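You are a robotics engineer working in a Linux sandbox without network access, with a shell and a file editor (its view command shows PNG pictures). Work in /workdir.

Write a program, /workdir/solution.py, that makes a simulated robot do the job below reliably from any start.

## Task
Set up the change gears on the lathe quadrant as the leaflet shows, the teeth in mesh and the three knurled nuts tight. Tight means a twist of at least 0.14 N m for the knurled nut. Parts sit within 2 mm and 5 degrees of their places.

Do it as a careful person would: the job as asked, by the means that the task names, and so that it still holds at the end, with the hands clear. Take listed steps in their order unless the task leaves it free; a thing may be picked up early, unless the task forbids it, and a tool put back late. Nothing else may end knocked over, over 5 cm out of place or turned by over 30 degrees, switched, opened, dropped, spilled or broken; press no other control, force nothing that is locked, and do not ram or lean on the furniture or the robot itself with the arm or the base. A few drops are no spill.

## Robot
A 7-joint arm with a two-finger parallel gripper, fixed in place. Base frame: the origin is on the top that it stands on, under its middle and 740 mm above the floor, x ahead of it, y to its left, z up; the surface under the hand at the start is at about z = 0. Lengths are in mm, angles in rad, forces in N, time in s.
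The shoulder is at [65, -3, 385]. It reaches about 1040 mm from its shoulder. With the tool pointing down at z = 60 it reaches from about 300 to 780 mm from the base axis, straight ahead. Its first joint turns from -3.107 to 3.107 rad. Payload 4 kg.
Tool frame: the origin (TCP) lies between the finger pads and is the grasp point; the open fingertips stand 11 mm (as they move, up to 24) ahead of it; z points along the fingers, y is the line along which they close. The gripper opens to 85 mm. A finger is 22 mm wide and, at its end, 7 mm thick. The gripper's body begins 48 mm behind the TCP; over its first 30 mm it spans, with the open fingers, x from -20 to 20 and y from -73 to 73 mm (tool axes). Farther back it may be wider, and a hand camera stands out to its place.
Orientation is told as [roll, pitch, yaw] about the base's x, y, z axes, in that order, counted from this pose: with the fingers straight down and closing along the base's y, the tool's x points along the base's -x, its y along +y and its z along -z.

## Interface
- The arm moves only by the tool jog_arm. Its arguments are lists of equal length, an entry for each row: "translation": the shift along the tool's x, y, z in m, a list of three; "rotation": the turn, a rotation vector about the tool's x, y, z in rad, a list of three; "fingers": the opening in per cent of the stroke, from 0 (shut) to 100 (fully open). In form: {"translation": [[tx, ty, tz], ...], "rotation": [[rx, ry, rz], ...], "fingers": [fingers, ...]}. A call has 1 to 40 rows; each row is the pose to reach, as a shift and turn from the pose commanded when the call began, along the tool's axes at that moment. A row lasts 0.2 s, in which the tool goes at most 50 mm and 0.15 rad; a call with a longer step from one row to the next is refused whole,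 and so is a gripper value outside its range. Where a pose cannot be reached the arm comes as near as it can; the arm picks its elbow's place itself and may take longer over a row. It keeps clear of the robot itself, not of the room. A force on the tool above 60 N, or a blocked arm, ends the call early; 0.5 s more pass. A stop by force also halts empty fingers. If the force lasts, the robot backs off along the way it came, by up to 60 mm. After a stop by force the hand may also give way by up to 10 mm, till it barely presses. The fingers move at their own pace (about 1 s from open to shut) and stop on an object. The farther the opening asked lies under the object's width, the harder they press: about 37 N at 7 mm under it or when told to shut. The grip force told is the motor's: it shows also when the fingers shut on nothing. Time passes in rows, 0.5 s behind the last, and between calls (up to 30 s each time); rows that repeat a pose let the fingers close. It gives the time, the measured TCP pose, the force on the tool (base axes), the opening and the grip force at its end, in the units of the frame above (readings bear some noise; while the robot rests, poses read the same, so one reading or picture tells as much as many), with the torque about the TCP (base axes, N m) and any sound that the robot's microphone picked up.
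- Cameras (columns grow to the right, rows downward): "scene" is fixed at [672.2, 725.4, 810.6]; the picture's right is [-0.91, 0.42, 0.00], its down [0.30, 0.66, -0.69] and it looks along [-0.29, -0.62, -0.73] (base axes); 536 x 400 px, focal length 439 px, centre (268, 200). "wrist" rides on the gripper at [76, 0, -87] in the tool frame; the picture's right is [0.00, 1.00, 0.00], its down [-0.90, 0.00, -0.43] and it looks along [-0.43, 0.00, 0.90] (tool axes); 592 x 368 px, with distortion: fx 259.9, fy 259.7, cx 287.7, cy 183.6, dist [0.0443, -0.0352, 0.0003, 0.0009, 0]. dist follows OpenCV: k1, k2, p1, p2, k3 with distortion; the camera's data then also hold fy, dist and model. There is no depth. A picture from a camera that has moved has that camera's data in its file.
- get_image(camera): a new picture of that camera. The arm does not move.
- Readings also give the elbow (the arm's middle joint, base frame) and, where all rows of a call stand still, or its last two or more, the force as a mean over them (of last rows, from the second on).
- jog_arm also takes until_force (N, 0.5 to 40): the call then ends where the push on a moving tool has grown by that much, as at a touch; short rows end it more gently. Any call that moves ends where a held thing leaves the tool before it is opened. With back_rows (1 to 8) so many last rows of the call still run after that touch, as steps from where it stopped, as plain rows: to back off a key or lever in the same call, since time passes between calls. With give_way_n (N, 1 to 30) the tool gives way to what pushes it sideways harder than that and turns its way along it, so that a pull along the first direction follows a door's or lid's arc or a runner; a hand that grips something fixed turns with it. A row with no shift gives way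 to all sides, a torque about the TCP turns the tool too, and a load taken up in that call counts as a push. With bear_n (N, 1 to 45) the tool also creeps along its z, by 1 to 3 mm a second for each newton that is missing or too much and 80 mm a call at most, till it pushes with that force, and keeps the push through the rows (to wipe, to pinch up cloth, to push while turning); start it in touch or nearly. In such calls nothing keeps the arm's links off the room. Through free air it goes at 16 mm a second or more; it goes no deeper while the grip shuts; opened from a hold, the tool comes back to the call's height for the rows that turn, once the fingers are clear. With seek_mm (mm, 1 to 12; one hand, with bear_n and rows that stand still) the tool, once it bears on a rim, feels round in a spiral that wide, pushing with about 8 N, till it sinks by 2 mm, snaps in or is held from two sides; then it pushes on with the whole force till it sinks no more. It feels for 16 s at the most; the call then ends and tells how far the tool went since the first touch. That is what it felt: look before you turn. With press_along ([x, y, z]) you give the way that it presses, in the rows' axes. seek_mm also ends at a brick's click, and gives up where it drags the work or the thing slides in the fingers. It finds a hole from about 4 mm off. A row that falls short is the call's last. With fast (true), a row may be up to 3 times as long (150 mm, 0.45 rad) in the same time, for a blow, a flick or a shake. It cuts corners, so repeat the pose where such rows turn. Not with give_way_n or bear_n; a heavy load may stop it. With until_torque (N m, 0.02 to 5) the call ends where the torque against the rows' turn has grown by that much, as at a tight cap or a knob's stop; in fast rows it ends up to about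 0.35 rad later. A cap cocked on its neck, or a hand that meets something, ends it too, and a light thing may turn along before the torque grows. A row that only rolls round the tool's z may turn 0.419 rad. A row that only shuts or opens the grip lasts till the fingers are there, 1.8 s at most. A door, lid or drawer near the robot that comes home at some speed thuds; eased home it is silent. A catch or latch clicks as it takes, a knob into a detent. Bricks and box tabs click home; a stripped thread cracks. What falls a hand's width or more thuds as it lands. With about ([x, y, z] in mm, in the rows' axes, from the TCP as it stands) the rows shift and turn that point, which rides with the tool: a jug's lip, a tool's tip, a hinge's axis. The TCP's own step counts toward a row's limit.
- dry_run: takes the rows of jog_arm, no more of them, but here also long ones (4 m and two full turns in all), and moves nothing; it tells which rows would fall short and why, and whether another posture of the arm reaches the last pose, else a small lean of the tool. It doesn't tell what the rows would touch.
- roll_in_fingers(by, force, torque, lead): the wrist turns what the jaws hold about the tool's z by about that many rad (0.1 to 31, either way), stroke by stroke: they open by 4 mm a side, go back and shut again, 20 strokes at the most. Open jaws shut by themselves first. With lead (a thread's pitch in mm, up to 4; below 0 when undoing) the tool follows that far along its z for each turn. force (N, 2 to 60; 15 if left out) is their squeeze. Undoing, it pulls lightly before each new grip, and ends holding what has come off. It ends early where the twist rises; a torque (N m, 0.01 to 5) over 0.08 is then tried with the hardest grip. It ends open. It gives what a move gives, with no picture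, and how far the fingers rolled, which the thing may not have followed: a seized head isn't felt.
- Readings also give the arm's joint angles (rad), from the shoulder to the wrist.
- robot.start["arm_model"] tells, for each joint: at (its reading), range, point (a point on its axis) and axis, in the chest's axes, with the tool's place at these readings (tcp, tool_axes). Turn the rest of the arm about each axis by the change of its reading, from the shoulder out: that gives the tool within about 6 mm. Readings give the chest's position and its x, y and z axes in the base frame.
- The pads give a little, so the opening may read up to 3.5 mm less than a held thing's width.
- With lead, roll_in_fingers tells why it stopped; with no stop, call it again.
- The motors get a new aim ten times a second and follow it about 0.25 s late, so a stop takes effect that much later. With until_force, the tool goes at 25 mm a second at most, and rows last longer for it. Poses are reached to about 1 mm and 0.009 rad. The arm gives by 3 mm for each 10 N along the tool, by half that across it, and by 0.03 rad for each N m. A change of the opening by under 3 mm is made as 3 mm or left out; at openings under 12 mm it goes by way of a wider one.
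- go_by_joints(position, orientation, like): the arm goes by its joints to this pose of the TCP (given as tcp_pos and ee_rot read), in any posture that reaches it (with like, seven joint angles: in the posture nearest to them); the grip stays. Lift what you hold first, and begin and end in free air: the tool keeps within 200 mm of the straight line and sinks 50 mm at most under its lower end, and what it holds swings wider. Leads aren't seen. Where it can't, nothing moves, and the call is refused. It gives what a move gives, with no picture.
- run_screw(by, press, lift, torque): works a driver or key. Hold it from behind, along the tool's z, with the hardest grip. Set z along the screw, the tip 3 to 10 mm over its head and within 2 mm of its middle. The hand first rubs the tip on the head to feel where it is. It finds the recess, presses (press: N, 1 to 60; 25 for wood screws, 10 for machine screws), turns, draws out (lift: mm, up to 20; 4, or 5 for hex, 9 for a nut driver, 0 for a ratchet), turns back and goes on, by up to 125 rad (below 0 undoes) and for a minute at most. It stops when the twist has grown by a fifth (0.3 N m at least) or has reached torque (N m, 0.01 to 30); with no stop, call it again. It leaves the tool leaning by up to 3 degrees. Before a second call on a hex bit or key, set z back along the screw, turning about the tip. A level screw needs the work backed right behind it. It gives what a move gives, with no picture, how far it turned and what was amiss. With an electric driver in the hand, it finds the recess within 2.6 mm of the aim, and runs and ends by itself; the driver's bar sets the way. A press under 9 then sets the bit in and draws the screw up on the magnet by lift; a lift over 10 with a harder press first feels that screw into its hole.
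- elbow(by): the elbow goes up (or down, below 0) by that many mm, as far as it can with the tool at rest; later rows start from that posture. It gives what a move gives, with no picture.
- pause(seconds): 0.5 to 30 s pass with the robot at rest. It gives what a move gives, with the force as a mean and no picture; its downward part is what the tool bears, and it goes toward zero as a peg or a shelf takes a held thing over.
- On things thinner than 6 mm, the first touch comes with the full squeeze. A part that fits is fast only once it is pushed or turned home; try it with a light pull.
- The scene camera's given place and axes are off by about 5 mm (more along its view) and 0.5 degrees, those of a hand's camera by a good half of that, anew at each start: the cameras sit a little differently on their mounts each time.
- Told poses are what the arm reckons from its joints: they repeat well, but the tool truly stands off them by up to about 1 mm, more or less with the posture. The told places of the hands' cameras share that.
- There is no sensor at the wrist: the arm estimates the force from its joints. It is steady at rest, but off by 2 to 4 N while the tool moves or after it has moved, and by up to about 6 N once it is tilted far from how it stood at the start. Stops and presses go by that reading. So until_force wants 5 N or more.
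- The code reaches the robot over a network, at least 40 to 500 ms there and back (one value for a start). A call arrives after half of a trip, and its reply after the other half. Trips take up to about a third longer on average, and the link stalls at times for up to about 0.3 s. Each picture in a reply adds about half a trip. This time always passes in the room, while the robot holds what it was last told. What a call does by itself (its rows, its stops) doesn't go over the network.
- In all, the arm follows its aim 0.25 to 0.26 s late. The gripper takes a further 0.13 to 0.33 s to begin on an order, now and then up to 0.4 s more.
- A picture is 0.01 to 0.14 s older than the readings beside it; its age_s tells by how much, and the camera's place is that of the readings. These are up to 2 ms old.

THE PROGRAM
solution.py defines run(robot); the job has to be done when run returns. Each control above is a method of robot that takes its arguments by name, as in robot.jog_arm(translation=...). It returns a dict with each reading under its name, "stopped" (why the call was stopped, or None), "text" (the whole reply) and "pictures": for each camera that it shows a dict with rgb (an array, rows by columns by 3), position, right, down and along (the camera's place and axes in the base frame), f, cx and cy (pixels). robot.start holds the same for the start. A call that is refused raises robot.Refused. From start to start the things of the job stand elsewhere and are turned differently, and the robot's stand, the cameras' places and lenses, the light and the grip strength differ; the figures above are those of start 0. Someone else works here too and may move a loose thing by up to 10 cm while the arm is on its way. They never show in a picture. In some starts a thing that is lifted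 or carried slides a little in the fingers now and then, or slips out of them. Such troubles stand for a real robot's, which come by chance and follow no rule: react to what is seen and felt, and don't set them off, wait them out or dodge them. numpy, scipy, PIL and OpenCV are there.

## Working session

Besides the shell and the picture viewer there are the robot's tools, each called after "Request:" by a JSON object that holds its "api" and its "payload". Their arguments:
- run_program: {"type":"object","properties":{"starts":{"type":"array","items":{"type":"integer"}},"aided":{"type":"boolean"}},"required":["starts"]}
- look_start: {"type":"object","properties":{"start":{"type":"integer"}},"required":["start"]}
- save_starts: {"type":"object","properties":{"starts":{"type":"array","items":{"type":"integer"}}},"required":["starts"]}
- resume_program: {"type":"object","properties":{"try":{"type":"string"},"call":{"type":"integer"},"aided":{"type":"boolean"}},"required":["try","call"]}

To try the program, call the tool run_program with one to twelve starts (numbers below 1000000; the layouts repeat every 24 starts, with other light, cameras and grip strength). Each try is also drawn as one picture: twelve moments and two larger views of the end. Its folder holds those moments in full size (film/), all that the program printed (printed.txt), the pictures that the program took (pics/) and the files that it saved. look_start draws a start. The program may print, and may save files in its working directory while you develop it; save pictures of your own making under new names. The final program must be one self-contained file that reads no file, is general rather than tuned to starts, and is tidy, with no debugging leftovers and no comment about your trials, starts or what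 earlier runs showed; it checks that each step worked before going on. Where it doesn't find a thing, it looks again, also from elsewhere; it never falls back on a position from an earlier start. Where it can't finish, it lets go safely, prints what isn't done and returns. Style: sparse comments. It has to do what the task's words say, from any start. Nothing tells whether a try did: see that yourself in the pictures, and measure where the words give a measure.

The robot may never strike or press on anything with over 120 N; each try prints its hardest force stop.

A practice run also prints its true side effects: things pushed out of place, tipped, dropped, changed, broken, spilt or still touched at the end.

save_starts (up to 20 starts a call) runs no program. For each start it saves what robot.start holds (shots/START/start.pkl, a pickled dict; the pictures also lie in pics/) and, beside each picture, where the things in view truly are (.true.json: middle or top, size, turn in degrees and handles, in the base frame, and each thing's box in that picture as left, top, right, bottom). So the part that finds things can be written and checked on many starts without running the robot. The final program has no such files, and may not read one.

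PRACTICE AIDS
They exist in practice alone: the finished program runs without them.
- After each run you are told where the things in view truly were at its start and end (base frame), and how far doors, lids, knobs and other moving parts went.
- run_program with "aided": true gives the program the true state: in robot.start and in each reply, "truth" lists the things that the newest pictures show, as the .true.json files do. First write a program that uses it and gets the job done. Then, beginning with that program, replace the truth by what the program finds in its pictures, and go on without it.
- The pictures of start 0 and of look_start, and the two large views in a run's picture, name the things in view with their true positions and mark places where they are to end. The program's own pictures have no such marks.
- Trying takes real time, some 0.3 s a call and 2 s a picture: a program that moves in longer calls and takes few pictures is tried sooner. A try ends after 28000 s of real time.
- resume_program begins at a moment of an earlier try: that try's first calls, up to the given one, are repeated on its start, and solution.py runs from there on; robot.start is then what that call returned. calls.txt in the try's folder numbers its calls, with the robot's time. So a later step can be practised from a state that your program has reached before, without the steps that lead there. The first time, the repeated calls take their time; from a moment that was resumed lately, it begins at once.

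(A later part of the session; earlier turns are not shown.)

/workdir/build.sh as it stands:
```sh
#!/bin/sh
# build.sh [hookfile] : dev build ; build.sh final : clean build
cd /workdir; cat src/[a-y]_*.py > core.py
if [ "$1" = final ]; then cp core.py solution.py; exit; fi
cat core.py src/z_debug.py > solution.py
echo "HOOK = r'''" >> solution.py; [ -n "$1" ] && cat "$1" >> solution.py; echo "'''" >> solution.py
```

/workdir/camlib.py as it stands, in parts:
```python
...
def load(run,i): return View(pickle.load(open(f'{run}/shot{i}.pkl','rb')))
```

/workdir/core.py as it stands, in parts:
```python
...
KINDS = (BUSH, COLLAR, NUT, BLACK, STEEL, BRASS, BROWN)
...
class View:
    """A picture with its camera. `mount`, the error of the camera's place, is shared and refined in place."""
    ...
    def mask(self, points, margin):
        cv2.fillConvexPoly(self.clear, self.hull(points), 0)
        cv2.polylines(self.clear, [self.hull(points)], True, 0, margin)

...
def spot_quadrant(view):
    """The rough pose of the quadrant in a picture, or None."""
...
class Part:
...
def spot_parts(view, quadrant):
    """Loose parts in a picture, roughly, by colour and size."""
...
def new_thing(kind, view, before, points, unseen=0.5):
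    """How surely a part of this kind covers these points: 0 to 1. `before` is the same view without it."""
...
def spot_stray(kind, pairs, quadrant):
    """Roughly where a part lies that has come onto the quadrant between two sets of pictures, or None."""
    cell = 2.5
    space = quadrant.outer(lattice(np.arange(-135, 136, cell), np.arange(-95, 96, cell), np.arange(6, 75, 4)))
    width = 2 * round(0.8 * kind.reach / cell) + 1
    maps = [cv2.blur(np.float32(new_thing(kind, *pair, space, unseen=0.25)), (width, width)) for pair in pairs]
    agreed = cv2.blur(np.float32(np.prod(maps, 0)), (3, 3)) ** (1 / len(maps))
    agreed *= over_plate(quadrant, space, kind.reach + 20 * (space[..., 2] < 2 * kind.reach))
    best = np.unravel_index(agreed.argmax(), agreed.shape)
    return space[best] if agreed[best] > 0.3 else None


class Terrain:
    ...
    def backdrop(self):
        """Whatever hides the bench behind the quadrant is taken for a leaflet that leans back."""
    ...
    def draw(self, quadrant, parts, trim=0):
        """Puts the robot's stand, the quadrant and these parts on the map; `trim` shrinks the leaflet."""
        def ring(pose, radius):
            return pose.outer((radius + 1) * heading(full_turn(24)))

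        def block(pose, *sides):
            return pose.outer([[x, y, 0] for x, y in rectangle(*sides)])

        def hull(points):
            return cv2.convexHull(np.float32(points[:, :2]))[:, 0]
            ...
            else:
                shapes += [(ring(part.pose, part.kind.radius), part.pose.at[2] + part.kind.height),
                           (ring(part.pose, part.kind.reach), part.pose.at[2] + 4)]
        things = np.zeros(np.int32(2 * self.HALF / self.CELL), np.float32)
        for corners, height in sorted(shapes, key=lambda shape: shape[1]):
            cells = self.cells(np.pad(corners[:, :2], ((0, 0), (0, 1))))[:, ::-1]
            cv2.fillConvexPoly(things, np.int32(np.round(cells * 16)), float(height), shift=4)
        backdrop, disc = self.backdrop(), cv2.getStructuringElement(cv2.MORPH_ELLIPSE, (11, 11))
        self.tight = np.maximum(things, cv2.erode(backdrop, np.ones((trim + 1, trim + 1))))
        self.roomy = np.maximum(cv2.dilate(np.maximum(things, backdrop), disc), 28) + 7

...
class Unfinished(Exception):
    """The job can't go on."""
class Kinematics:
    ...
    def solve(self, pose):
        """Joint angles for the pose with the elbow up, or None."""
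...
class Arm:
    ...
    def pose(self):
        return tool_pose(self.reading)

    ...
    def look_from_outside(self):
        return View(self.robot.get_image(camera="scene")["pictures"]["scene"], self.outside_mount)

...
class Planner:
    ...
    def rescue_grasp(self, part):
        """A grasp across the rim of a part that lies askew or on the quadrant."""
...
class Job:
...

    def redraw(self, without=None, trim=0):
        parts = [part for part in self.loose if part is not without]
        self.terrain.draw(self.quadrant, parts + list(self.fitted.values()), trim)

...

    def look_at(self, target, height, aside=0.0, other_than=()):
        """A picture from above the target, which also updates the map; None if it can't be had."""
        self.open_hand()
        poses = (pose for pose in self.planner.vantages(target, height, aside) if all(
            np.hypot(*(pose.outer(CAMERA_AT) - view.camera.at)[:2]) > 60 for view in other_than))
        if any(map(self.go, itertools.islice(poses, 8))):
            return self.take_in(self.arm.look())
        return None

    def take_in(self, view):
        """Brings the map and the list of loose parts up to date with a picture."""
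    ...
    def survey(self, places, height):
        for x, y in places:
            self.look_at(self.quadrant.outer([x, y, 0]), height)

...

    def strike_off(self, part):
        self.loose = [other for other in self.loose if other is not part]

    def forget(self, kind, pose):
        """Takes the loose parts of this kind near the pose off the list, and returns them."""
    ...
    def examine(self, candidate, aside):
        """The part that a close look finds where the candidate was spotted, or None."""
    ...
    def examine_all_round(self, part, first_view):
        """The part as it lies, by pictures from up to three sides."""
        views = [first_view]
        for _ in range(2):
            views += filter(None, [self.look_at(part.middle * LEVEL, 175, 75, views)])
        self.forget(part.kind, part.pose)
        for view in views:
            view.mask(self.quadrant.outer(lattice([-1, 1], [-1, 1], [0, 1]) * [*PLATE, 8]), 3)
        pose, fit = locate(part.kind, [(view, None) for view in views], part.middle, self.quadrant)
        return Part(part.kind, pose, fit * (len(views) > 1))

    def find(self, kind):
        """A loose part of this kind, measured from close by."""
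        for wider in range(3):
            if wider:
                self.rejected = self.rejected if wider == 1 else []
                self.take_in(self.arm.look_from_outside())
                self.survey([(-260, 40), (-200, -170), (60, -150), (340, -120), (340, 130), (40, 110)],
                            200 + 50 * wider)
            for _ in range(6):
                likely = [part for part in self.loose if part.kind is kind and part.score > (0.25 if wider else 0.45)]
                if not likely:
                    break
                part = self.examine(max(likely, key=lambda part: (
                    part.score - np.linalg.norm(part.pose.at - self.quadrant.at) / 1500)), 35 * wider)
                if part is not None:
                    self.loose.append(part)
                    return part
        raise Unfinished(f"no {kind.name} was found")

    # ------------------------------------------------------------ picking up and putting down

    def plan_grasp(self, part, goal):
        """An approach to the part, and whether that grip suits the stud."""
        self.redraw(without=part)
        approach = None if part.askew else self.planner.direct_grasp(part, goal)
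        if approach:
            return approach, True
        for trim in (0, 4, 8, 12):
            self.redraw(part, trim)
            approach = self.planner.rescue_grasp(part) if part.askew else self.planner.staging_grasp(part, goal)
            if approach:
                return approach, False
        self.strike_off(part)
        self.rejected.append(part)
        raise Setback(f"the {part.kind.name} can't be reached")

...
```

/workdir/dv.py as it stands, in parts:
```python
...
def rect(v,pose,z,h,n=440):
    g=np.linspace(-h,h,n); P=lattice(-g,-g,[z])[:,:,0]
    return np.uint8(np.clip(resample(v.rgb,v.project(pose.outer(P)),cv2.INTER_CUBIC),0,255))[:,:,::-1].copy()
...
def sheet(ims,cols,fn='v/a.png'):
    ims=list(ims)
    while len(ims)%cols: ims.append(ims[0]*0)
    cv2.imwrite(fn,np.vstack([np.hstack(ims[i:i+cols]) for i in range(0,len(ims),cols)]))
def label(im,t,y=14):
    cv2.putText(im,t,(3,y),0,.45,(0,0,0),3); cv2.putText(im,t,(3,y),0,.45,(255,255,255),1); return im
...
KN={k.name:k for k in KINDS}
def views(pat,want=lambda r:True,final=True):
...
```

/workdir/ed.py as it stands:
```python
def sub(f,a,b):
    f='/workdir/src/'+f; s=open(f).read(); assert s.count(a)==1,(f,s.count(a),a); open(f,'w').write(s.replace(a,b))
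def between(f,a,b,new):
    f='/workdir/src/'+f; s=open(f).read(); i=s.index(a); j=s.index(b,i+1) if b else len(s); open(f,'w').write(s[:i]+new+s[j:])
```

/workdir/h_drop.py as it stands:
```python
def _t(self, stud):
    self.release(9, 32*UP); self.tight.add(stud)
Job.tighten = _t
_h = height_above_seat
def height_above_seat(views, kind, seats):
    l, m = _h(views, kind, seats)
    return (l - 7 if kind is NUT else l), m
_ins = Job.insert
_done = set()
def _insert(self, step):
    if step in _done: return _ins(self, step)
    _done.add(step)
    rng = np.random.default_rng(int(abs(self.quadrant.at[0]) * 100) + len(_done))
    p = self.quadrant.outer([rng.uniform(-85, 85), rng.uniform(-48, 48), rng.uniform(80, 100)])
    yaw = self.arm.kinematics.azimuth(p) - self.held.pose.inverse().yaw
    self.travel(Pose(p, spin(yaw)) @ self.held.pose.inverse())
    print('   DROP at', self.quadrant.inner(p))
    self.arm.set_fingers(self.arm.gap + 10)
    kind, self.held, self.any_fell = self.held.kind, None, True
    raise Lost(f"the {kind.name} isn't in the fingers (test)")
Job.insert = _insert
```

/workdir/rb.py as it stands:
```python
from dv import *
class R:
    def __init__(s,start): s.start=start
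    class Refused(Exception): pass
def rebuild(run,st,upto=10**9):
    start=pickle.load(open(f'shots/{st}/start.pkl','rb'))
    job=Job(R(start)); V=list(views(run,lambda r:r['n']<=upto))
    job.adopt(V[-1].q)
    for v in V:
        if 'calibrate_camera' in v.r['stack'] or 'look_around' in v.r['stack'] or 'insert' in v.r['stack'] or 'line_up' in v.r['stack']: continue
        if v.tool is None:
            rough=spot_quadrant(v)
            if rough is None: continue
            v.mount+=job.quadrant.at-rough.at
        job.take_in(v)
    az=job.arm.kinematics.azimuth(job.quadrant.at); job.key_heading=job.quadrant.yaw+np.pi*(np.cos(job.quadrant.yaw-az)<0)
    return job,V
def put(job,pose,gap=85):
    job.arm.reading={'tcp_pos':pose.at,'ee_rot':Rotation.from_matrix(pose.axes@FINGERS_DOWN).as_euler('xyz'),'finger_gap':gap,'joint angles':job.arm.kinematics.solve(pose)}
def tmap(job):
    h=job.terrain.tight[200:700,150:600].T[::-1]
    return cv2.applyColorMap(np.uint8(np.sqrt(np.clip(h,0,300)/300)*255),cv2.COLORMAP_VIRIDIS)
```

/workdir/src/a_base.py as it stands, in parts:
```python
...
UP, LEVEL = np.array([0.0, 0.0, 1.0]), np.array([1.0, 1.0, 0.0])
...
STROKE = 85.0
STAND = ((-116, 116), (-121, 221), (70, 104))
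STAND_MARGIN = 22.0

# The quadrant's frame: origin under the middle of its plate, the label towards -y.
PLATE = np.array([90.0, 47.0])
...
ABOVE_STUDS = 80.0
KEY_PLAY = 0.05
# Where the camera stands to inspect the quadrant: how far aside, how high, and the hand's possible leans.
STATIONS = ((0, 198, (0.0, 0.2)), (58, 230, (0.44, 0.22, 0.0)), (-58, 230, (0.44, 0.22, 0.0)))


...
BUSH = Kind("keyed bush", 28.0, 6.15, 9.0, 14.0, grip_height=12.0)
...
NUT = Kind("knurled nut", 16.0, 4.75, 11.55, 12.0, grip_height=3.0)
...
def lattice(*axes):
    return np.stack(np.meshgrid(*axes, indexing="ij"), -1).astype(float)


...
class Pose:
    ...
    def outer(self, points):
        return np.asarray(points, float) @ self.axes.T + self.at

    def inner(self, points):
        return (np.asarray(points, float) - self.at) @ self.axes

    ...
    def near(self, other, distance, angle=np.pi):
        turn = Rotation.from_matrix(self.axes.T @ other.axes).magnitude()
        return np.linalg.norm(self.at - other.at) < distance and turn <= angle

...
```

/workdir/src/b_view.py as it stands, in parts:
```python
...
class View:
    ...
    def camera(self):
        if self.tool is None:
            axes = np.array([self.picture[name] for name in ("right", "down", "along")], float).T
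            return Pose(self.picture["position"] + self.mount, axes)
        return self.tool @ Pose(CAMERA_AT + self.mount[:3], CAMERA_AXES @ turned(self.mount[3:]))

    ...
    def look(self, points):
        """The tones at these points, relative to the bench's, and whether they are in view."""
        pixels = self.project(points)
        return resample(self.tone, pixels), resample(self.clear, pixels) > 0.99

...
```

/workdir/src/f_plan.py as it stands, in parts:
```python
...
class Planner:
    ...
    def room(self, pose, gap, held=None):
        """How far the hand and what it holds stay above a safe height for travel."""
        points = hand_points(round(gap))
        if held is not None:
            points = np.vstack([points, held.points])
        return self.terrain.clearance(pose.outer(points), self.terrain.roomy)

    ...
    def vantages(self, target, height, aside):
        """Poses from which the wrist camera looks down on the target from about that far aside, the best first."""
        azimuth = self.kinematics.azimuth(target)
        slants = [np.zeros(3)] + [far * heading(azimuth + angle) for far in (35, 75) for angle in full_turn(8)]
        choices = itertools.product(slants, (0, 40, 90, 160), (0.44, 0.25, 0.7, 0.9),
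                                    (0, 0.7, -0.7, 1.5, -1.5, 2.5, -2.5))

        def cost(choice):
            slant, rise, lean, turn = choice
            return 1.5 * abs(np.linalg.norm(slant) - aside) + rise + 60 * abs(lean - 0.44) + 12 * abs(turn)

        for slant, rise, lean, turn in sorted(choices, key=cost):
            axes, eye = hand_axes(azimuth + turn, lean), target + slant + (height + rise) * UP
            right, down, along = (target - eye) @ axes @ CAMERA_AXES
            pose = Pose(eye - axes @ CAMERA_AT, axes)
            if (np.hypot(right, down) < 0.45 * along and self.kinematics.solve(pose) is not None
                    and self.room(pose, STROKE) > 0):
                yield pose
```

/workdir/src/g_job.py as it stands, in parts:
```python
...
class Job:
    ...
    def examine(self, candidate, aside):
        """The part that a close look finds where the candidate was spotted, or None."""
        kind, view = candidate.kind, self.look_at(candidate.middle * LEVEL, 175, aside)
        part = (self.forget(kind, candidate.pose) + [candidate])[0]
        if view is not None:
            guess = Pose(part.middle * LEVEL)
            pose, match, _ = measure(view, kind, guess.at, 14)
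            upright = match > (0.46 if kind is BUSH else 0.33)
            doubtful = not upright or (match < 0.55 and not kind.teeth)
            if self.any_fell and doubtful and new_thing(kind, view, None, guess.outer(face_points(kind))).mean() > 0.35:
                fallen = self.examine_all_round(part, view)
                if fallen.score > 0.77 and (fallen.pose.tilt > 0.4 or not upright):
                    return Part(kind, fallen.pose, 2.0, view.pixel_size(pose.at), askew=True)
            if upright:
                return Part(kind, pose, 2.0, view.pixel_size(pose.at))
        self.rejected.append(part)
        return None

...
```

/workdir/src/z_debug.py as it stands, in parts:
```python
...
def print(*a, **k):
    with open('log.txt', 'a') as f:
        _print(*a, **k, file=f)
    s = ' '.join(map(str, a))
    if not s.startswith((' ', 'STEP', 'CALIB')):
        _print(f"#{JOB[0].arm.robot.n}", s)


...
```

View /workdir/v/a.png

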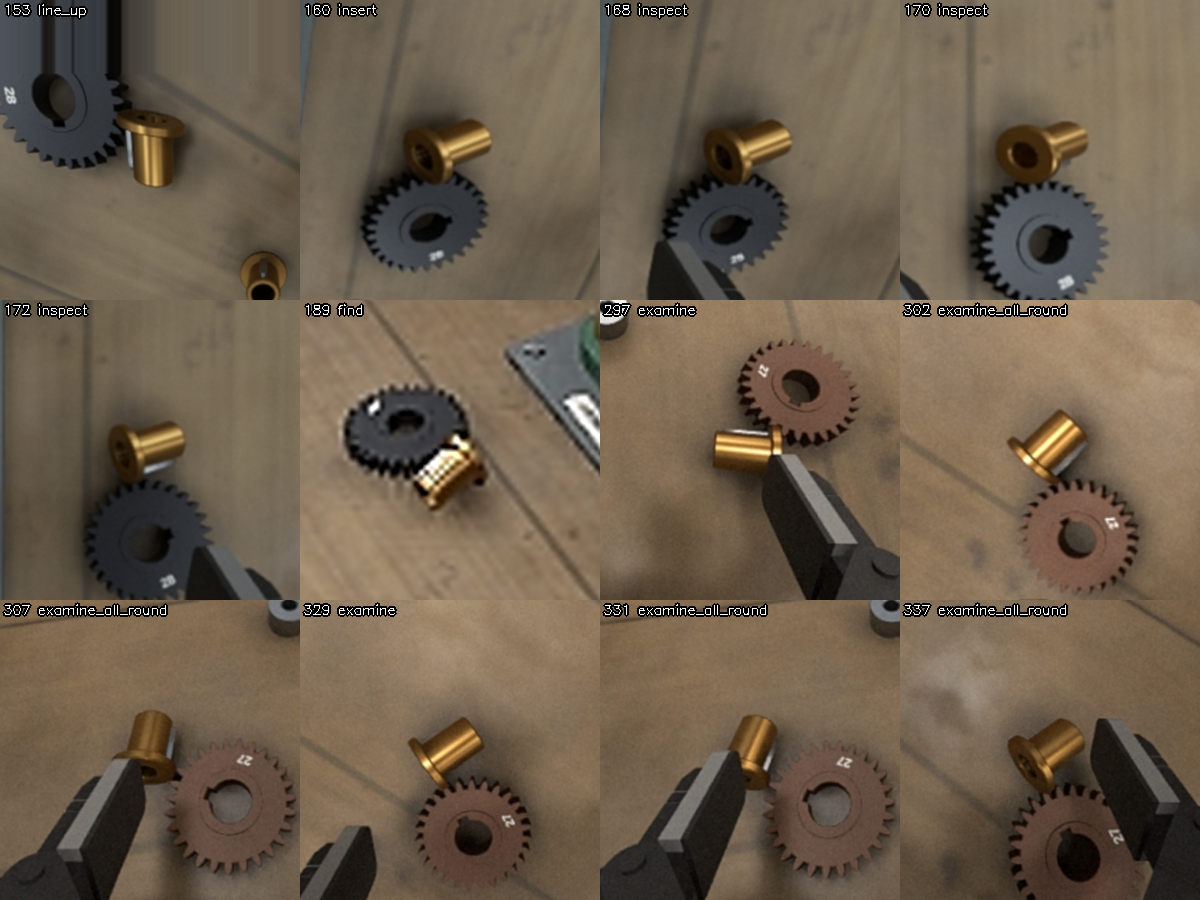

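```bash
cd /workdir && grep -E "^  #(40[3-9]|41[0-9]) " runs/023_start6/log.txt | cut -c1-130; cat > t21.py <<'E'
from rb import *
ims=[]
for v in views('023_start6',lambda r:r['n'] in (1,) or 404<=r['n']<=416):
    print(v.r['n'],v.r['who'],v.camera.at)
    ims.append(label(cv2.resize(np.uint8(v.rgb[:,:,::-1]),(592,400)),f"{v.r['n']} {v.r['who']}"))
sheet(ims[:4],2)
for v in views('023_start3',lambda r:r['n']>140):
    p=np.array([316,421,12.])
    if v.look(p[None])[1][0]: print(v.r['n'],v.r['who'],[(a.kind.name[:6],a.pose.at[:2].round(),round(a.score,2)) for a in spot_parts(v,v.q) if np.linalg.norm(a.pose.at-p)<60])
E
python3 t21.py
```

```text
  #404 1284s go_b go<look_at<examine [212.2 357.   63.4] f[-0.9 -0.1 -2.3] g85.1
  #406 1293s go_b go<look_at<examine_all_round [283.3 238.8 193.6] f[ 3.3 -1.3 -0.8] g85.1
  #407 1300s go_b go<look_at<examine_all_round [283.7 238.4  63.5] f[ 2.8 -1.  -1.8] g85.1
  #409 1308s go_b go<look_at<examine_all_round [186.5 309.1 121.8] f[2.2 0.  0.3] g85.1
  #410 1310s go_b go<look_at<examine_all_round [183.5 309.8  99.8] f[ 2.  -0.8 -0.2] g85.1 stops so far: 1, the hardest at 90 N st
  #411 1326s go_b go<look_at<examine_all_round [111.7 347.  103.9] f[-1.1 -0.7  0.3] g85.1 stops so far: 1, the hardest at 90 N
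  #413 1342s go_b go<look_at<examine [325.8 255.4 194.2] f[ 2.3 -0.6 -1.2] g85.1 stops so far: 1, the hardest at 90 N
  #414 1349s go_b go<look_at<examine [326.  255.7  63.7] f[ 2.7 -0.9 -1.7] g85.1 stops so far: 1, the hardest at 90 N
  #416 1352s go_b go<look_at<examine_all_round [330.2 149.5  63.9] f[ 2.4 -0.7 -0.8] g85.1 stops so far: 1, the hardest at 90 N
  #418 1355s go_b go<look_at<examine_all_round [237.4 191.5  72. ] f[ 2.7  0.6 -0.4] g85.1 stops so far: 1, the hardest at 90 N
1 find_quadrant [  765.4 -1136.8   898.7]
405 examine [242.72 372.69 174.76]
408 examine_all_round [274.1  270.62 175.08]
412 examine_all_round [143.87 336.36 215.4 ]
415 examine [325.31 289.36 175.26]
150 examine [('yellow', array([312., 413.]), 0.5)]
153 line_up [('bright', array([289., 388.]), 0.71), ('keyed ', array([313., 423.]), 0.65)]
160 insert [('black ', array([283., 393.]), 0.93), ('keyed ', array([312., 424.]), 0.67)]
168 inspect [('black ', array([287., 394.]), 0.82), ('keyed ', array([312., 424.]), 0.7)]
170 inspect [('black ', array([281., 393.]), 0.95), ('keyed ', array([309., 427.]), 0.76)]
172 inspect [('black ', array([284., 392.]), 0.96), ('keyed ', array([311., 425.]), 0.65)]
189 find [('black ', array([307., 395.]), 0.91), ('keyed ', array([328., 429.]), 0.46)]
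192 survey [('black ', array([284., 388.]), 0.96), ('keyed ', array([315., 423.]), 0.56)]
194 survey [('black ', array([288., 391.]), 0.95), ('keyed ', array([317., 425.]), 0.57)]
203 find [('black ', array([307., 395.]), 0.91), ('keyed ', array([328., 429.]), 0.44)]
207 survey [('black ', array([283., 387.]), 0.96), ('keyed ', array([315., 421.]), 0.55)]
209 survey [('black ', array([287., 392.]), 0.95), ('keyed ', array([318., 426.]), 0.56)]
```

View /workdir/v/a.png

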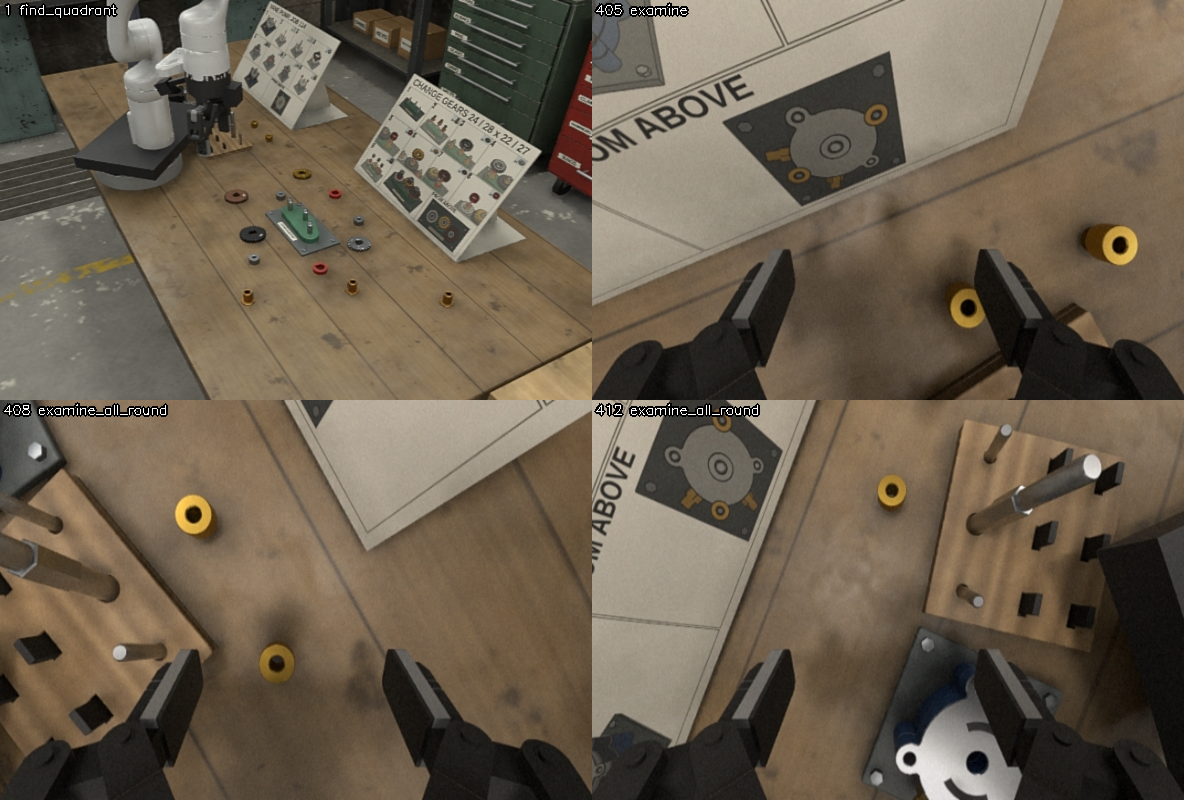

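```bash
cd /workdir && cat > t22.py <<'E'
from rb import *
job,V=rebuild('023_start2',2,759)
job.fitted={k:Part(KN[n],Pose(a,x)) for k,(n,a,x) in V[-1].r['fitted'].items()}
print([(p.kind.name[:6],job.quadrant.inner(p.pose.at)[:2].round(),round(p.score,2)) for p in job.loose if np.linalg.norm(job.quadrant.inner(p.pose.at))<200])
c=job.quadrant.outer([-26.45,-43.36,15.83]); part=Part(NUT,Pose(c-8*UP),askew=True)
job.redraw(); print(job.planner.rescue_grasp(part))
job.loose=[]; job.redraw(); print(job.planner.rescue_grasp(part))
job,V=rebuild('023_start2',2,107)
print([(p.kind.name[:6],job.quadrant.inner(p.pose.at)[:2].round(),round(p.score,2)) for p in job.loose if np.linalg.norm(job.quadrant.inner(p.pose.at))<200])
import json
for s in range(24):
    T={}
    for f in glob.glob(f'shots/{s}/pics/*scene*.true.json'):
        T=json.load(open(f))
    T=T if isinstance(T,list) else T.get('things',T)
    if s==0: print([t['name'] for t in T])
E
python3 t22.py
```

```text
[('yellow', array([-183.,  -38.]), 0.86), ('knurle', array([ 56., 177.]), 0.99), ('knurle', array([-26., -47.]), 0.45)]
None
Approach(pose=Pose(at=array([409.05, 196.48,  33.89]), axes=array([[ 0.,  1.,  0.],
       [ 1., -0.,  0.],
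       [ 0., -0., -1.]])), back=array([ 0.,  0., 42.]), opening=40, held=Part(kind=Kind(name='knurled nut', height=16.0, bore=4.75, radius=11.55, reach=12.0, grip_height=3.0, teeth=0), pose=Pose(at=array([-0.  ,  0.  , 26.06]), axes=array([[ 0.,  1.,  0.],
       [ 1., -0., -0.],
       [ 0.,  0., -1.]])), score=1.0, blur=1.0, askew=True))
[('keyed ', array([-145.,  -66.]), 0.77), ('black ', array([ 131., -131.]), 0.99), ('red sp', array([126.,  27.]), 0.85), ('knurle', array([ 41., 173.]), 0.99), ('knurle', array([187.,  60.]), 0.89), ('keyed ', array([-44.,  59.]), 0.64)]
['keyed bush', 'keyed bush', 'keyed bush', 'bright steel gear', 'black iron gear', 'yellow brass gear', 'brown fiber gear', 'red spacing collar', 'red spacing collar', 'knurled nut', 'knurled nut', 'knurled nut']
```

```bash
cd /workdir && ls -la src solution.py | head -20 && grep -n "examine_all_round\|def forget\|self.forget" src/g_job.py && python3 - <<'E'
import json,glob,pickle,numpy as np
from core import *
lo=[]
for s in range(24):
    fs=glob.glob(f'/workdir/shots/{s}/**/*scene*.true.json',recursive=True)
    T=json.load(open(fs[0])); T=T if isinstance(T,list) else T.get('things',T)
    st=pickle.load(open(f'/workdir/shots/{s}/start.pkl','rb'))
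    q=spot_quadrant(View(st['pictures']['scene'],np.zeros(3)))
    if q is None: print(s,None); continue
    names={k.name for k in KINDS}
    P=np.array([q.inner(t['centre']) for t in T if t['name'] in names])
    i=P[:,0].argmin()
    print(s,P[i,:2].round(),[(t['name'][:9],q.inner(t['centre'])[:2].round().tolist()) for t in T if t['name'] not in names][:4])
E
```

```text
-rw-r--r-- 1 agent agent 85802 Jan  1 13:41 solution.py

src:
total 112
drwxr-xr-x 2 agent agent  4096 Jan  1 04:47 .
drwxr-xr-x 8 agent agent  4096 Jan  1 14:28 ..
-rw-r--r-- 1 agent agent  5280 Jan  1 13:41 a_base.py
-rw-r--r-- 1 agent agent  5491 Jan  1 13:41 b_view.py
-rw-r--r-- 1 agent agent 13638 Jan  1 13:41 c_fit.py
-rw-r--r-- 1 agent agent 13227 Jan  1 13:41 d_bench.py
-rw-r--r-- 1 agent agent  9441 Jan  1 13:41 e_arm.py
-rw-r--r-- 1 agent agent  8985 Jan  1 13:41 f_plan.py
-rw-r--r-- 1 agent agent 23560 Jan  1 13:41 g_job.py
-rw-r--r-- 1 agent agent  5258 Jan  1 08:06 z_debug.py
127:    def forget(self, kind, pose):
136:        part = (self.forget(kind, candidate.pose) + [candidate])[0]
143:                fallen = self.examine_all_round(part, view)
151:    def examine_all_round(self, part, first_view):
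156:        self.forget(part.kind, part.pose)
423:                self.forget(kind, part.pose)
0 [-293.    8.] []
1 [-274.  -64.] [('brass thu', [-384.0, 126.0]), ('hex drive', [-438.0, 44.0]), ('brass thu', [-478.0, 131.0]), ('pump dowe', [-390.0, 42.0])]
2 [-207.  -14.] []
3 [-277.   13.] [('pump dowe', [-417.0, 58.0])]
4 [-207.  -56.] [('change ge', [66.0, 327.0])]
5 [-316. -161.] [('change ge', [-103.0, 297.0])]
6 [-177.  113.] []
7 [-275.    7.] [('brass thu', [-417.0, 128.0]), ('change ge', [-89.0, 319.0]), ('pump dowe', [-418.0, 43.0]), ('hex drive', [-466.0, 42.0])]
8 [-269.  219.] [('change ge', [71.0, 324.0])]
9 [-218. -211.] [('brass thu', [-388.0, 106.0]), ('hex drive', [-437.0, 20.0]), ('pump dowe', [-389.0, 21.0]), ('brass thu', [-483.0, 105.0])]
10 [-255.  -39.] [('change ge', [-74.0, 305.0])]
11 [-213.   72.] [('brass thu', [-411.0, 110.0]), ('pump dowe', [-410.0, 25.0]), ('hex drive', [-458.0, 23.0]), ('brass thu', [-505.0, 106.0])]
12 [-337.  149.] [('brass thu', [-408.0, 122.0]), ('change ge', [14.0, 319.0]), ('hex drive', [-458.0, 37.0]), ('vane hold', [-458.0, -3.0])]
13 [-250.  -70.] []
14 [-226.   10.] []
15 [-315.   41.] [('pump dowe', [-405.0, 31.0]), ('hex drive', [-453.0, 30.0]), ('vane hold', [-453.0, -10.0]), ('brass thu', [-404.0, 116.0])]
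16 [-210.  101.] [('hex drive', [-438.0, 29.0]), ('brass thu', [-389.0, 115.0]), ('brass thu', [-484.0, 114.0]), ('pump dowe', [-390.0, 30.0])]
17 [-336.  157.] []
18 [-228.  124.] [('carbon va', [-411.0, -57.0])]
19 [-288.  138.] []
20 [-265.  -88.] []
21 [-238.   -6.] [('change ge', [106.0, 315.0]), ('pump dowe', [-413.0, 51.0]), ('carbon va', [-414.0, 3.0]), ('brass thu', [-408.0, 136.0])]
22 [-169.   -7.] [('change ge', [-16.0, 304.0])]
23 [-194.   53.] []
```

```bash
cd /workdir && python3 - <<'E'
from ed import *
sub('a_base.py','STAND_MARGIN = 22.0\n','STAND_MARGIN = 22.0\n')
sub('a_base.py','KEY_PLAY = 0.05\n','''KEY_PLAY = 0.05
# Another job's things stand on the bench beyond these x, up to these heights.
NEXT_JOB = ((-385, 62), (-425, 112))
''')
sub('d_bench.py','''        self.tight = np.maximum(things, cv2.erode(backdrop, np.ones((trim + 1, trim + 1))))
''','''        for x, height in NEXT_JOB:
            beyond = backdrop[:int((x + self.HALF[0]) / self.CELL)]
            beyond[:] = np.maximum(beyond, height)
        self.tight = np.maximum(things, cv2.erode(backdrop, np.ones((5 * trim + 1, trim + 1)).T.T))
''')
sub('d_bench.py','np.ones((5 * trim + 1, trim + 1)).T.T','np.ones((5 * trim + 1, trim + 1))')
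sub('d_bench.py','''`trim` shrinks the leaflet."""''','''`trim` shrinks the surroundings."""''')
sub('d_bench.py','''    agreed = cv2.blur(np.float32(np.prod(maps, 0)), (3, 3)) ** (1 / len(maps))''','''    agreed = abs(cv2.blur(np.float32(np.prod(maps, 0)), (3, 3))) ** (1 / len(maps))''')
sub('g_job.py','''        parts = [part for part in self.loose if part is not without]
''','''        parts = self.loose if without is None else self.other_than(without)
''')
sub('g_job.py','''    def redraw(self, without=None, trim=0):''','''    def other_than(self, part):
        """The loose parts, without this one under whatever name it is listed."""
        return [other for other in self.loose if np.linalg.norm((other.middle - part.middle) * LEVEL) > 16]

    def redraw(self, without=None, trim=0):''')
sub('g_job.py','''    def strike_off(self, part):
        self.loose = [other for other in self.loose if other is not part]

''','')
s=open('src/g_job.py').read().replace('self.strike_off(part)','self.loose = self.other_than(part)').replace('other_than=()','unlike=()').replace('for view in other_than))','for view in unlike))'); open('src/g_job.py','w').write(s)
sub('g_job.py','''        for view in views:
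            view.mask(self.quadrant.outer(lattice([-1, 1], [-1, 1], [0, 1]) * [*PLATE, 8]), 3)
''','''        neighbours = [other.points for other in self.other_than(part)
                      if other.score > 0.7 and not other.pose.near(part.pose, other.kind.reach + 3)]
        plate = self.quadrant.outer(lattice([-1, 1], [-1, 1], [0, 1]) * [*PLATE, 8])
        for view, body in itertools.product(views, neighbours + [plate]):
            view.mask(body, 5)
''')
between('g_job.py','    def find(self, kind):','    # ------------------------------------------------------------ picking up','''    def search_again(self, height):
        for part in self.loose:
            part.blur = max(part.blur, 1.5)
        self.take_in(self.arm.look_from_outside())
        self.survey([(-260, 40), (-200, -170), (60, -150), (340, -120), (340, 130), (40, 110)], height)

    def find(self, kind):
        """A loose part of this kind, measured from close by."""
        for attempt, least_score, least_x in ((0, 0.45, NEXT_JOB[0][0] + 15), (1, 0.25, NEXT_JOB[0][0] + 15),
                                              (2, 0.25, -np.inf)):
            if attempt:
                self.rejected = self.rejected if attempt == 1 else []
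                self.search_again(200 + 50 * attempt)
            for _ in range(6):
                likely = [part for part in self.loose if part.kind is kind and part.score > least_score
                          and self.quadrant.inner(part.middle)[0] > least_x]
                if not likely:
                    break
                part = self.examine(max(likely, key=lambda part: (
                    part.score - np.linalg.norm(part.pose.at - self.quadrant.at) / 1500)), 35 * attempt)
                if part is not None:
                    self.loose.append(part)
                    return part
        raise Unfinished(f"no {kind.name} was found")

''')
E
sh build.sh h_drop.py; grep -n "other_than\|unlike" core.py; cat > t23.py <<'E'
from rb import *
import core
for run,st,groups in (('023_start6',6,None),):
    job,V=rebuild(run,st,297)
    A=[v for v in views(run,lambda r:r['n']>290 and r['who'].startswith('exam'))]
    p=np.array([291,-20,11.])
    A=[v for v in A if np.hypot(*(v.camera.at-p)[:2])<100]
    print([(v.r['n'],v.r['who']) for v in A])
    for i in range(0,len(A)-2,3):
        g=A[i:i+3]
        for v in g: job.take_in(v)
        it=iter(g[1:])
        job.look_at=lambda *a,**k: next(it)
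        r=job.examine_all_round(Part(BUSH,Pose(p*LEVEL+[2,2,0])),g[0])
        print(r.middle,np.degrees(r.pose.tilt),r.score)
cv2.imwrite('v/a.png',tmap(job))
E
python3 t23.py
```

```text
1203:    def other_than(self, part):
1208:        parts = self.loose if without is None else self.other_than(without)
1237:    def look_at(self, target, height, aside=0.0, unlike=()):
1241:            np.hypot(*(pose.outer(CAMERA_AT) - view.camera.at)[:2]) > 60 for view in unlike))
1344:        neighbours = [other.points for other in self.other_than(part)
1390:        self.loose = self.other_than(part)
1445:        self.loose = self.other_than(part)
[(297, 'examine'), (302, 'examine_all_round'), (307, 'examine_all_round'), (329, 'examine'), (331, 'examine_all_round'), (337, 'examine_all_round'), (386, 'examine'), (391, 'examine_all_round'), (396, 'examine_all_round')]
[292.92 -17.67  11.67] 101.73515282612978 0.7796327212020033
[291.17 -19.79  11.7 ] 101.59245116877425 0.7433628318584071
[290.22 -20.21  11.99] 103.37336126936358 0.8324225865209471
```

```bash
cd /workdir && cat >> t23.py <<'E'
ims=[]
for v in A[:6]:
    g=np.linspace(33,-33,200); P=p+lattice(g,g,[0])[:,:,0]
    c=new_thing(BUSH,v,None,P); ims.append(np.vstack([np.uint8(np.dstack([c]*3)*255),rect(v,Pose(p),0,33,200)]))
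sheet(ims,6)
E
python3 t23.py
```

```text
[(297, 'examine'), (302, 'examine_all_round'), (307, 'examine_all_round'), (329, 'examine'), (331, 'examine_all_round'), (337, 'examine_all_round'), (386, 'examine'), (391, 'examine_all_round'), (396, 'examine_all_round')]
[292.92 -17.67  11.67] 101.73515282612978 0.7796327212020033
[291.17 -19.79  11.7 ] 101.59245116877425 0.7433628318584071
[290.22 -20.21  11.99] 103.37336126936358 0.8324225865209471
```

View /workdir/v/a.png

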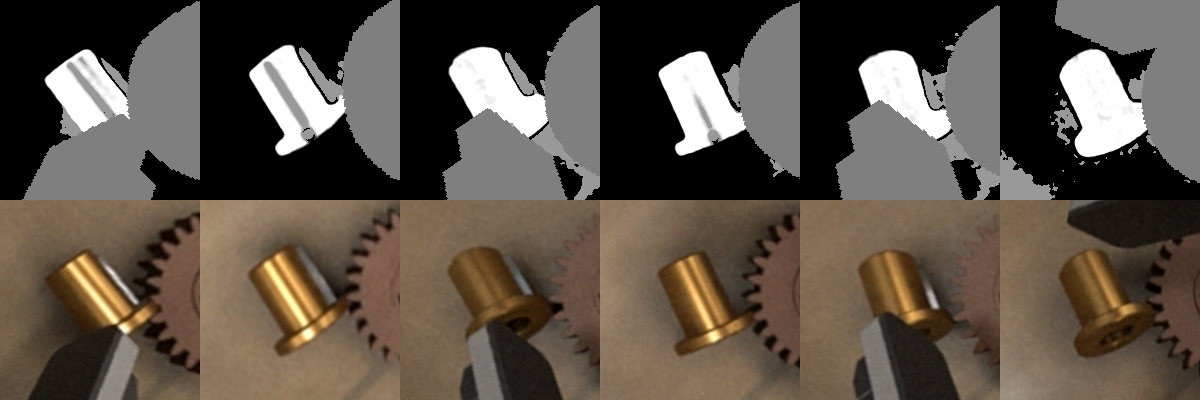

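```bash
cd /workdir && python3 - <<'E'
from ed import *
sub('f_plan.py','''            if (np.hypot(right, down) < 0.45 * along and self.kinematics.solve(pose) is not None
                    and self.room(pose, STROKE) > 0):
''','''            in_view = np.hypot(right, down) < 0.45 * along and (down < 0.05 * along or abs(right) < 0.2 * along)
            if in_view and self.kinematics.solve(pose) is not None and self.room(pose, STROKE) > 0:
''')
sub('g_job.py','''                if fallen.score > 0.77 and (fallen.pose.tilt > 0.4 or not upright):
''','''                if fallen.score > 0.7 if fallen.pose.tilt > 0.4 else fallen.score > 0.77 and not upright:
''')
sub('g_job.py','''                if fallen.score > 0.7 if fallen.pose.tilt > 0.4 else fallen.score > 0.77 and not upright:
''','''                if (fallen.score > 0.7 and fallen.pose.tilt > 0.4) or (fallen.score > 0.77 and not upright):
''')
E
sh build.sh h_drop.py; python3 -c "import solution"; sed -n '/def examine(/,/def search_again/p' src/g_job.py
```

```text
    def examine(self, candidate, aside):
        """The part that a close look finds where the candidate was spotted, or None."""
        kind, view = candidate.kind, self.look_at(candidate.middle * LEVEL, 175, aside)
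        part = (self.forget(kind, candidate.pose) + [candidate])[0]
        if view is not None:
            guess = Pose(part.middle * LEVEL)
            pose, match, _ = measure(view, kind, guess.at, 14)
            upright = match > (0.46 if kind is BUSH else 0.33)
            doubtful = not upright or (match < 0.55 and not kind.teeth)
            if self.any_fell and doubtful and new_thing(kind, view, None, guess.outer(face_points(kind))).mean() > 0.35:
                fallen = self.examine_all_round(part, view)
                if (fallen.score > 0.7 and fallen.pose.tilt > 0.4) or (fallen.score > 0.77 and not upright):
                    return Part(kind, fallen.pose, 2.0, view.pixel_size(pose.at), askew=True)
            if upright:
                return Part(kind, pose, 2.0, view.pixel_size(pose.at))
        self.rejected.append(part)
        return None

    def examine_all_round(self, part, first_view):
        """The part as it lies, by pictures from up to three sides."""
        views = [first_view]
        for _ in range(2):
            views += filter(None, [self.look_at(part.middle * LEVEL, 175, 75, views)])
        self.forget(part.kind, part.pose)
        neighbours = [other.points for other in self.other_than(part)
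                      if other.score > 0.7 and not other.pose.near(part.pose, other.kind.reach + 3)]
        plate = self.quadrant.outer(lattice([-1, 1], [-1, 1], [0, 1]) * [*PLATE, 8])
        for view, body in itertools.product(views, neighbours + [plate]):
            view.mask(body, 5)
        pose, fit = locate(part.kind, [(view, None) for view in views], part.middle, self.quadrant)
        return Part(part.kind, pose, fit * (len(views) > 1))

    def search_again(self, height):
```

Request:
{"api": "run_program", "payload": {"starts": [3,6,2], "aided": true}}

```text
start 3: the program ran to its end; ended at 1818 s after 720 calls; force stops 0; side effects: none; picture: runs/024_start3/film.png
truly, at the start (base frame, mm): keyed bush middle [114.0, 575.0, 14.0], turned -48.0 degrees; keyed bush middle [466.0, 514.0, 14.0], turned -94.0 degrees; keyed bush middle [390.0, 483.0, 14.0], turned 61.0 degrees; bright steel gear middle [-1.0, 495.0, 6.0], turned 165.0 degrees; black iron gear middle [285.0, 389.0, 6.0], turned -19.0 degrees; yellow brass gear middle [59.0, 321.0, 6.0], turned -129.0 degrees; brown fiber gear middle [123.0, 420.0, 6.0], turned -95.0 degrees; red spacing collar middle [456.0, 808.0, 6.0], turned 35.0 degrees; red spacing collar middle [411.0, 617.0, 6.0], turned 2.0 degrees; knurled nut middle [326.0, 623.0, 8.0], turned -177.0 degrees; knurled nut middle [200.0, 620.0, 8.0], turned -104.0 degrees; knurled nut middle [520.0, 725.0, 8.0], turned -34.0 degrees; pump dowel middle [-69.0, 250.0, 29.0], turned -45.0 degrees
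truly, at the end (base frame, mm): keyed bush middle [208.0, 476.0, 40.0], turned 49.0 degrees; keyed bush middle [281.0, 542.0, 40.0], turned 49.0 degrees; keyed bush middle [236.0, 520.0, 40.0], turned 48.0 degrees; bright steel gear middle [208.0, 476.0, 36.0], turned 48.0 degrees; black iron gear middle [236.0, 520.0, 36.0], turned 47.0 degrees; yellow brass gear middle [236.0, 520.0, 48.0], turned 45.0 degrees; brown fiber gear middle [331.0, 430.0, 6.0], turned 36.0 degrees; red spacing collar middle [456.0, 808.0, 6.0], turned 35.0 degrees; red spacing collar middle [280.0, 542.0, 54.0], turned 95.0 degrees; knurled nut middle [326.0, 623.0, 8.0], turned -177.0 degrees; knurled nut middle [200.0, 620.0, 8.0], turned -104.0 degrees; knurled nut middle [520.0, 725.0, 8.0], turned -34.0 degrees; change gear leaflet middle [-14.0, 727.0, 133.0], turned 47.0 degrees; brass thumb nut middle [-127.0, 311.0, 11.0], turned -45.0 degrees; hex drive shaft middle [-103.0, 216.0, 53.0], turned 45.0 degrees; vane holder middle [-74.0, 187.0, 7.0], turned 45.0 degrees
#29 the keyed bush isn't in the fingers (test); trying again
#80 the keyed bush isn't in the fingers (test); trying again
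#163 the keyed bush isn't in the fingers (test); trying again
#189 the keyed bush isn't in the fingers; trying again
#250 the black iron gear isn't in the fingers (test); trying again
#297 the bright steel gear isn't in the fingers (test); trying again
#361 the red spacing collar isn't in the fingers (test); trying again
#382 the yellow brass gear isn't in the fingers; trying again
#402 the yellow brass gear isn't in the fingers; trying again
#449 the brown fiber gear isn't in the fingers (test); trying again
#489 the brown fiber gear doesn't go onto its stud; trying again
#525 the brown fiber gear doesn't go onto its stud; trying again
#561 the brown fiber gear doesn't go onto its stud; trying again
#597 the brown fiber gear doesn't go onto its stud; trying again
#647 the brown fiber gear can't be reached; trying again
#653 the brown fiber gear can't be reached; trying again
#659 the brown fiber gear can't be reached; trying again
#665 the brown fiber gear can't be reached; trying again
#671 the brown fiber gear can't be reached; trying again
#677 the brown fiber gear can't be reached; trying again
#683 the brown fiber gear can't be reached; trying again
#689 the brown fiber gear can't be reached; trying again
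#695 the brown fiber gear can't be reached; trying again
#701 the brown fiber gear can't be reached; trying again
#707 the brown fiber gear can't be reached; trying again
#713 the brown fiber gear can't be reached; trying again
#719 the brown fiber gear can't be reached; trying again
#719 Stopped: the brown fiber gear wouldn't go on. Not fitted: brown fiber gear (right stud), red spacing collar (left stud), knurled nut (left stud), knurled nut (middle stud), knurled nut (right stud).

start 6: the program ran to its end; ended at 902 s after 297 calls; force stops 0; side effects: none; picture: runs/024_start6/film.png
truly, at the start (base frame, mm): keyed bush middle [814.0, -288.0, 14.0], turned 68.0 degrees; keyed bush middle [444.0, -394.0, 14.0], turned 31.0 degrees; keyed bush middle [631.0, -307.0, 14.0], turned 161.0 degrees; bright steel gear middle [614.0, -161.0, 6.0], turned -100.0 degrees; black iron gear middle [382.0, -195.0, 6.0], turned 83.0 degrees; yellow brass gear middle [415.0, 82.0, 6.0], turned -124.0 degrees; brown fiber gear middle [293.0, -64.0, 6.0], turned 109.0 degrees; red spacing collar middle [555.0, -266.0, 6.0], turned 179.0 degrees; red spacing collar middle [518.0, 15.0, 6.0], turned 92.0 degrees; knurled nut middle [395.0, -32.0, 8.0], turned -104.0 degrees; knurled nut middle [596.0, -80.0, 8.0], turned -111.0 degrees; knurled nut middle [416.0, -278.0, 8.0], turned 64.0 degrees
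truly, at the end (base frame, mm): keyed bush middle [441.0, -102.0, 40.0], turned -45.0 degrees; keyed bush middle [485.0, -131.0, 40.0], turned -45.0 degrees; keyed bush middle [469.0, -187.0, 20.0], turned -67.0 degrees; bright steel gear middle [614.0, -161.0, 6.0], turned -100.0 degrees; black iron gear middle [382.0, -195.0, 6.0], turned 83.0 degrees; yellow brass gear middle [415.0, 82.0, 6.0], turned -124.0 degrees; brown fiber gear middle [293.0, -64.0, 6.0], turned 109.0 degrees; red spacing collar middle [555.0, -266.0, 6.0], turned 179.0 degrees; red spacing collar middle [518.0, 15.0, 6.0], turned 92.0 degrees; knurled nut middle [395.0, -32.0, 8.0], turned -104.0 degrees; knurled nut middle [596.0, -80.0, 8.0], turned -111.0 degrees; knurled nut middle [416.0, -278.0, 8.0], turned 64.0 degrees; change gear leaflet middle [748.0, 58.0, 133.0], turned -47.0 degrees
#44 the keyed bush isn't in the fingers (test); trying again
#104 the keyed bush isn't in the fingers (test); trying again
#183 the keyed bush isn't in the fingers (test); trying again
#194 the keyed bush can't be reached; trying again
#200 the keyed bush can't be reached; trying again
#206 the keyed bush can't be reached; trying again
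#212 the keyed bush can't be reached; trying again
#218 the keyed bush can't be reached; trying again
#224 the keyed bush can't be reached; trying again
#230 the keyed bush can't be reached; trying again
#236 the keyed bush can't be reached; trying again
#242 the keyed bush can't be reached; trying again
#248 the keyed bush can't be reached; trying again
#254 the keyed bush can't be reached; trying again
#260 the keyed bush can't be reached; trying again
#266 the keyed bush can't be reached; trying again
#272 the keyed bush can't be reached; trying again
#278 the keyed bush can't be reached; trying again
#284 the keyed bush can't be reached; trying again
#290 the keyed bush can't be reached; trying again
#296 the keyed bush can't be reached; trying again
#296 Stopped: the keyed bush wouldn't go on. Not fitted: keyed bush (right stud), black iron gear (middle stud), bright steel gear (left stud), red spacing collar (right stud), yellow brass gear (middle stud), brown fiber gear (right stud), red spacing collar (left stud), knurled nut (left stud), knurled nut (middle stud), knurled nut (right stud).

start 2: the program ran to its end; ended at 1946 s after 785 calls; force stops 0; side effects: none; picture: runs/024_start2/film.png
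truly, at the start (base frame, mm): keyed bush middle [649.0, 410.0, 14.0], turned 40.0 degrees; keyed bush middle [361.0, 130.0, 14.0], turned -46.0 degrees; keyed bush middle [435.0, 324.0, 14.0], turned 155.0 degrees; bright steel gear middle [231.0, 317.0, 6.0], turned -159.0 degrees; black iron gear middle [567.0, 112.0, 6.0], turned -47.0 degrees; yellow brass gear middle [219.0, 230.0, 6.0], turned 20.0 degrees; brown fiber gear middle [420.0, 36.0, 6.0], turned 159.0 degrees; red spacing collar middle [562.0, 265.0, 6.0], turned -110.0 degrees; red spacing collar middle [561.0, 402.0, 6.0], turned -45.0 degrees; knurled nut middle [619.0, 299.0, 8.0], turned -79.0 degrees; knurled nut middle [475.0, 410.0, 8.0], turned -13.0 degrees; knurled nut middle [688.0, 231.0, 8.0], turned -37.0 degrees
truly, at the end (base frame, mm): keyed bush middle [435.0, 250.0, 40.0], turned 11.0 degrees; keyed bush middle [482.0, 235.0, 40.0], turned 2.0 degrees; bright steel gear middle [384.0, 239.0, 36.0], turned 2.0 degrees; black iron gear middle [435.0, 250.0, 36.0], turned 13.0 degrees; yellow brass gear middle [435.0, 250.0, 48.0], turned 10.0 degrees; brown fiber gear middle [482.0, 235.0, 48.0], turned 0.0 degrees; red spacing collar middle [384.0, 239.0, 48.0], turned 2.0 degrees; knurled nut middle [384.0, 239.0, 70.0], turned -71.0 degrees; knurled nut middle [407.0, 279.0, 19.0], turned -73.0 degrees; knurled nut middle [688.0, 231.0, 8.0], turned -37.0 degrees; change gear leaflet middle [427.0, 571.0, 133.0], turned 0.0 degrees; vane holder middle [-20.0, 235.0, 7.0], turned 0.0 degrees
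#29 the keyed bush isn't in the fingers (test); trying again
#76 the keyed bush isn't in the fingers (test); trying again
#164 the keyed bush isn't in the fingers (test); trying again
#230 the black iron gear isn't in the fingers (test); trying again
#277 the bright steel gear isn't in the fingers (test); trying again
#333 the bright steel gear doesn't go onto its stud; trying again
#378 the red spacing collar isn't in the fingers (test); trying again
#442 the yellow brass gear isn't in the fingers (test); trying again
#506 the brown fiber gear isn't in the fingers (test); trying again
#553 the red spacing collar isn't in the fingers (test); trying again
#619 the knurled nut isn't in the fingers (test); trying again
#664 the knurled nut isn't in the fingers (test); trying again
#675 the knurled nut can't be reached; trying again
#681 the knurled nut can't be reached; trying again
#687 the knurled nut can't be reached; trying again
#693 the knurled nut can't be reached; trying again
#699 the knurled nut can't be reached; trying again
#705 the knurled nut can't be reached; trying again
#711 the knurled nut can't be reached; trying again
#717 the knurled nut can't be reached; trying again
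#723 the knurled nut can't be reached; trying again
#729 the knurled nut can't be reached; trying again
#735 the knurled nut can't be reached; trying again
#741 the knurled nut can't be reached; trying again
#747 the knurled nut can't be reached; trying again
#753 the knurled nut can't be reached; trying again
#759 the knurled nut can't be reached; trying again
#765 the knurled nut can't be reached; trying again
#771 the knurled nut can't be reached; trying again
#777 the knurled nut can't be reached; trying again
#783 the knurled nut can't be reached; trying again
#783 Stopped: the knurled nut wouldn't go on. Not fitted: knurled nut (middle stud), knurled nut (right stud).
```

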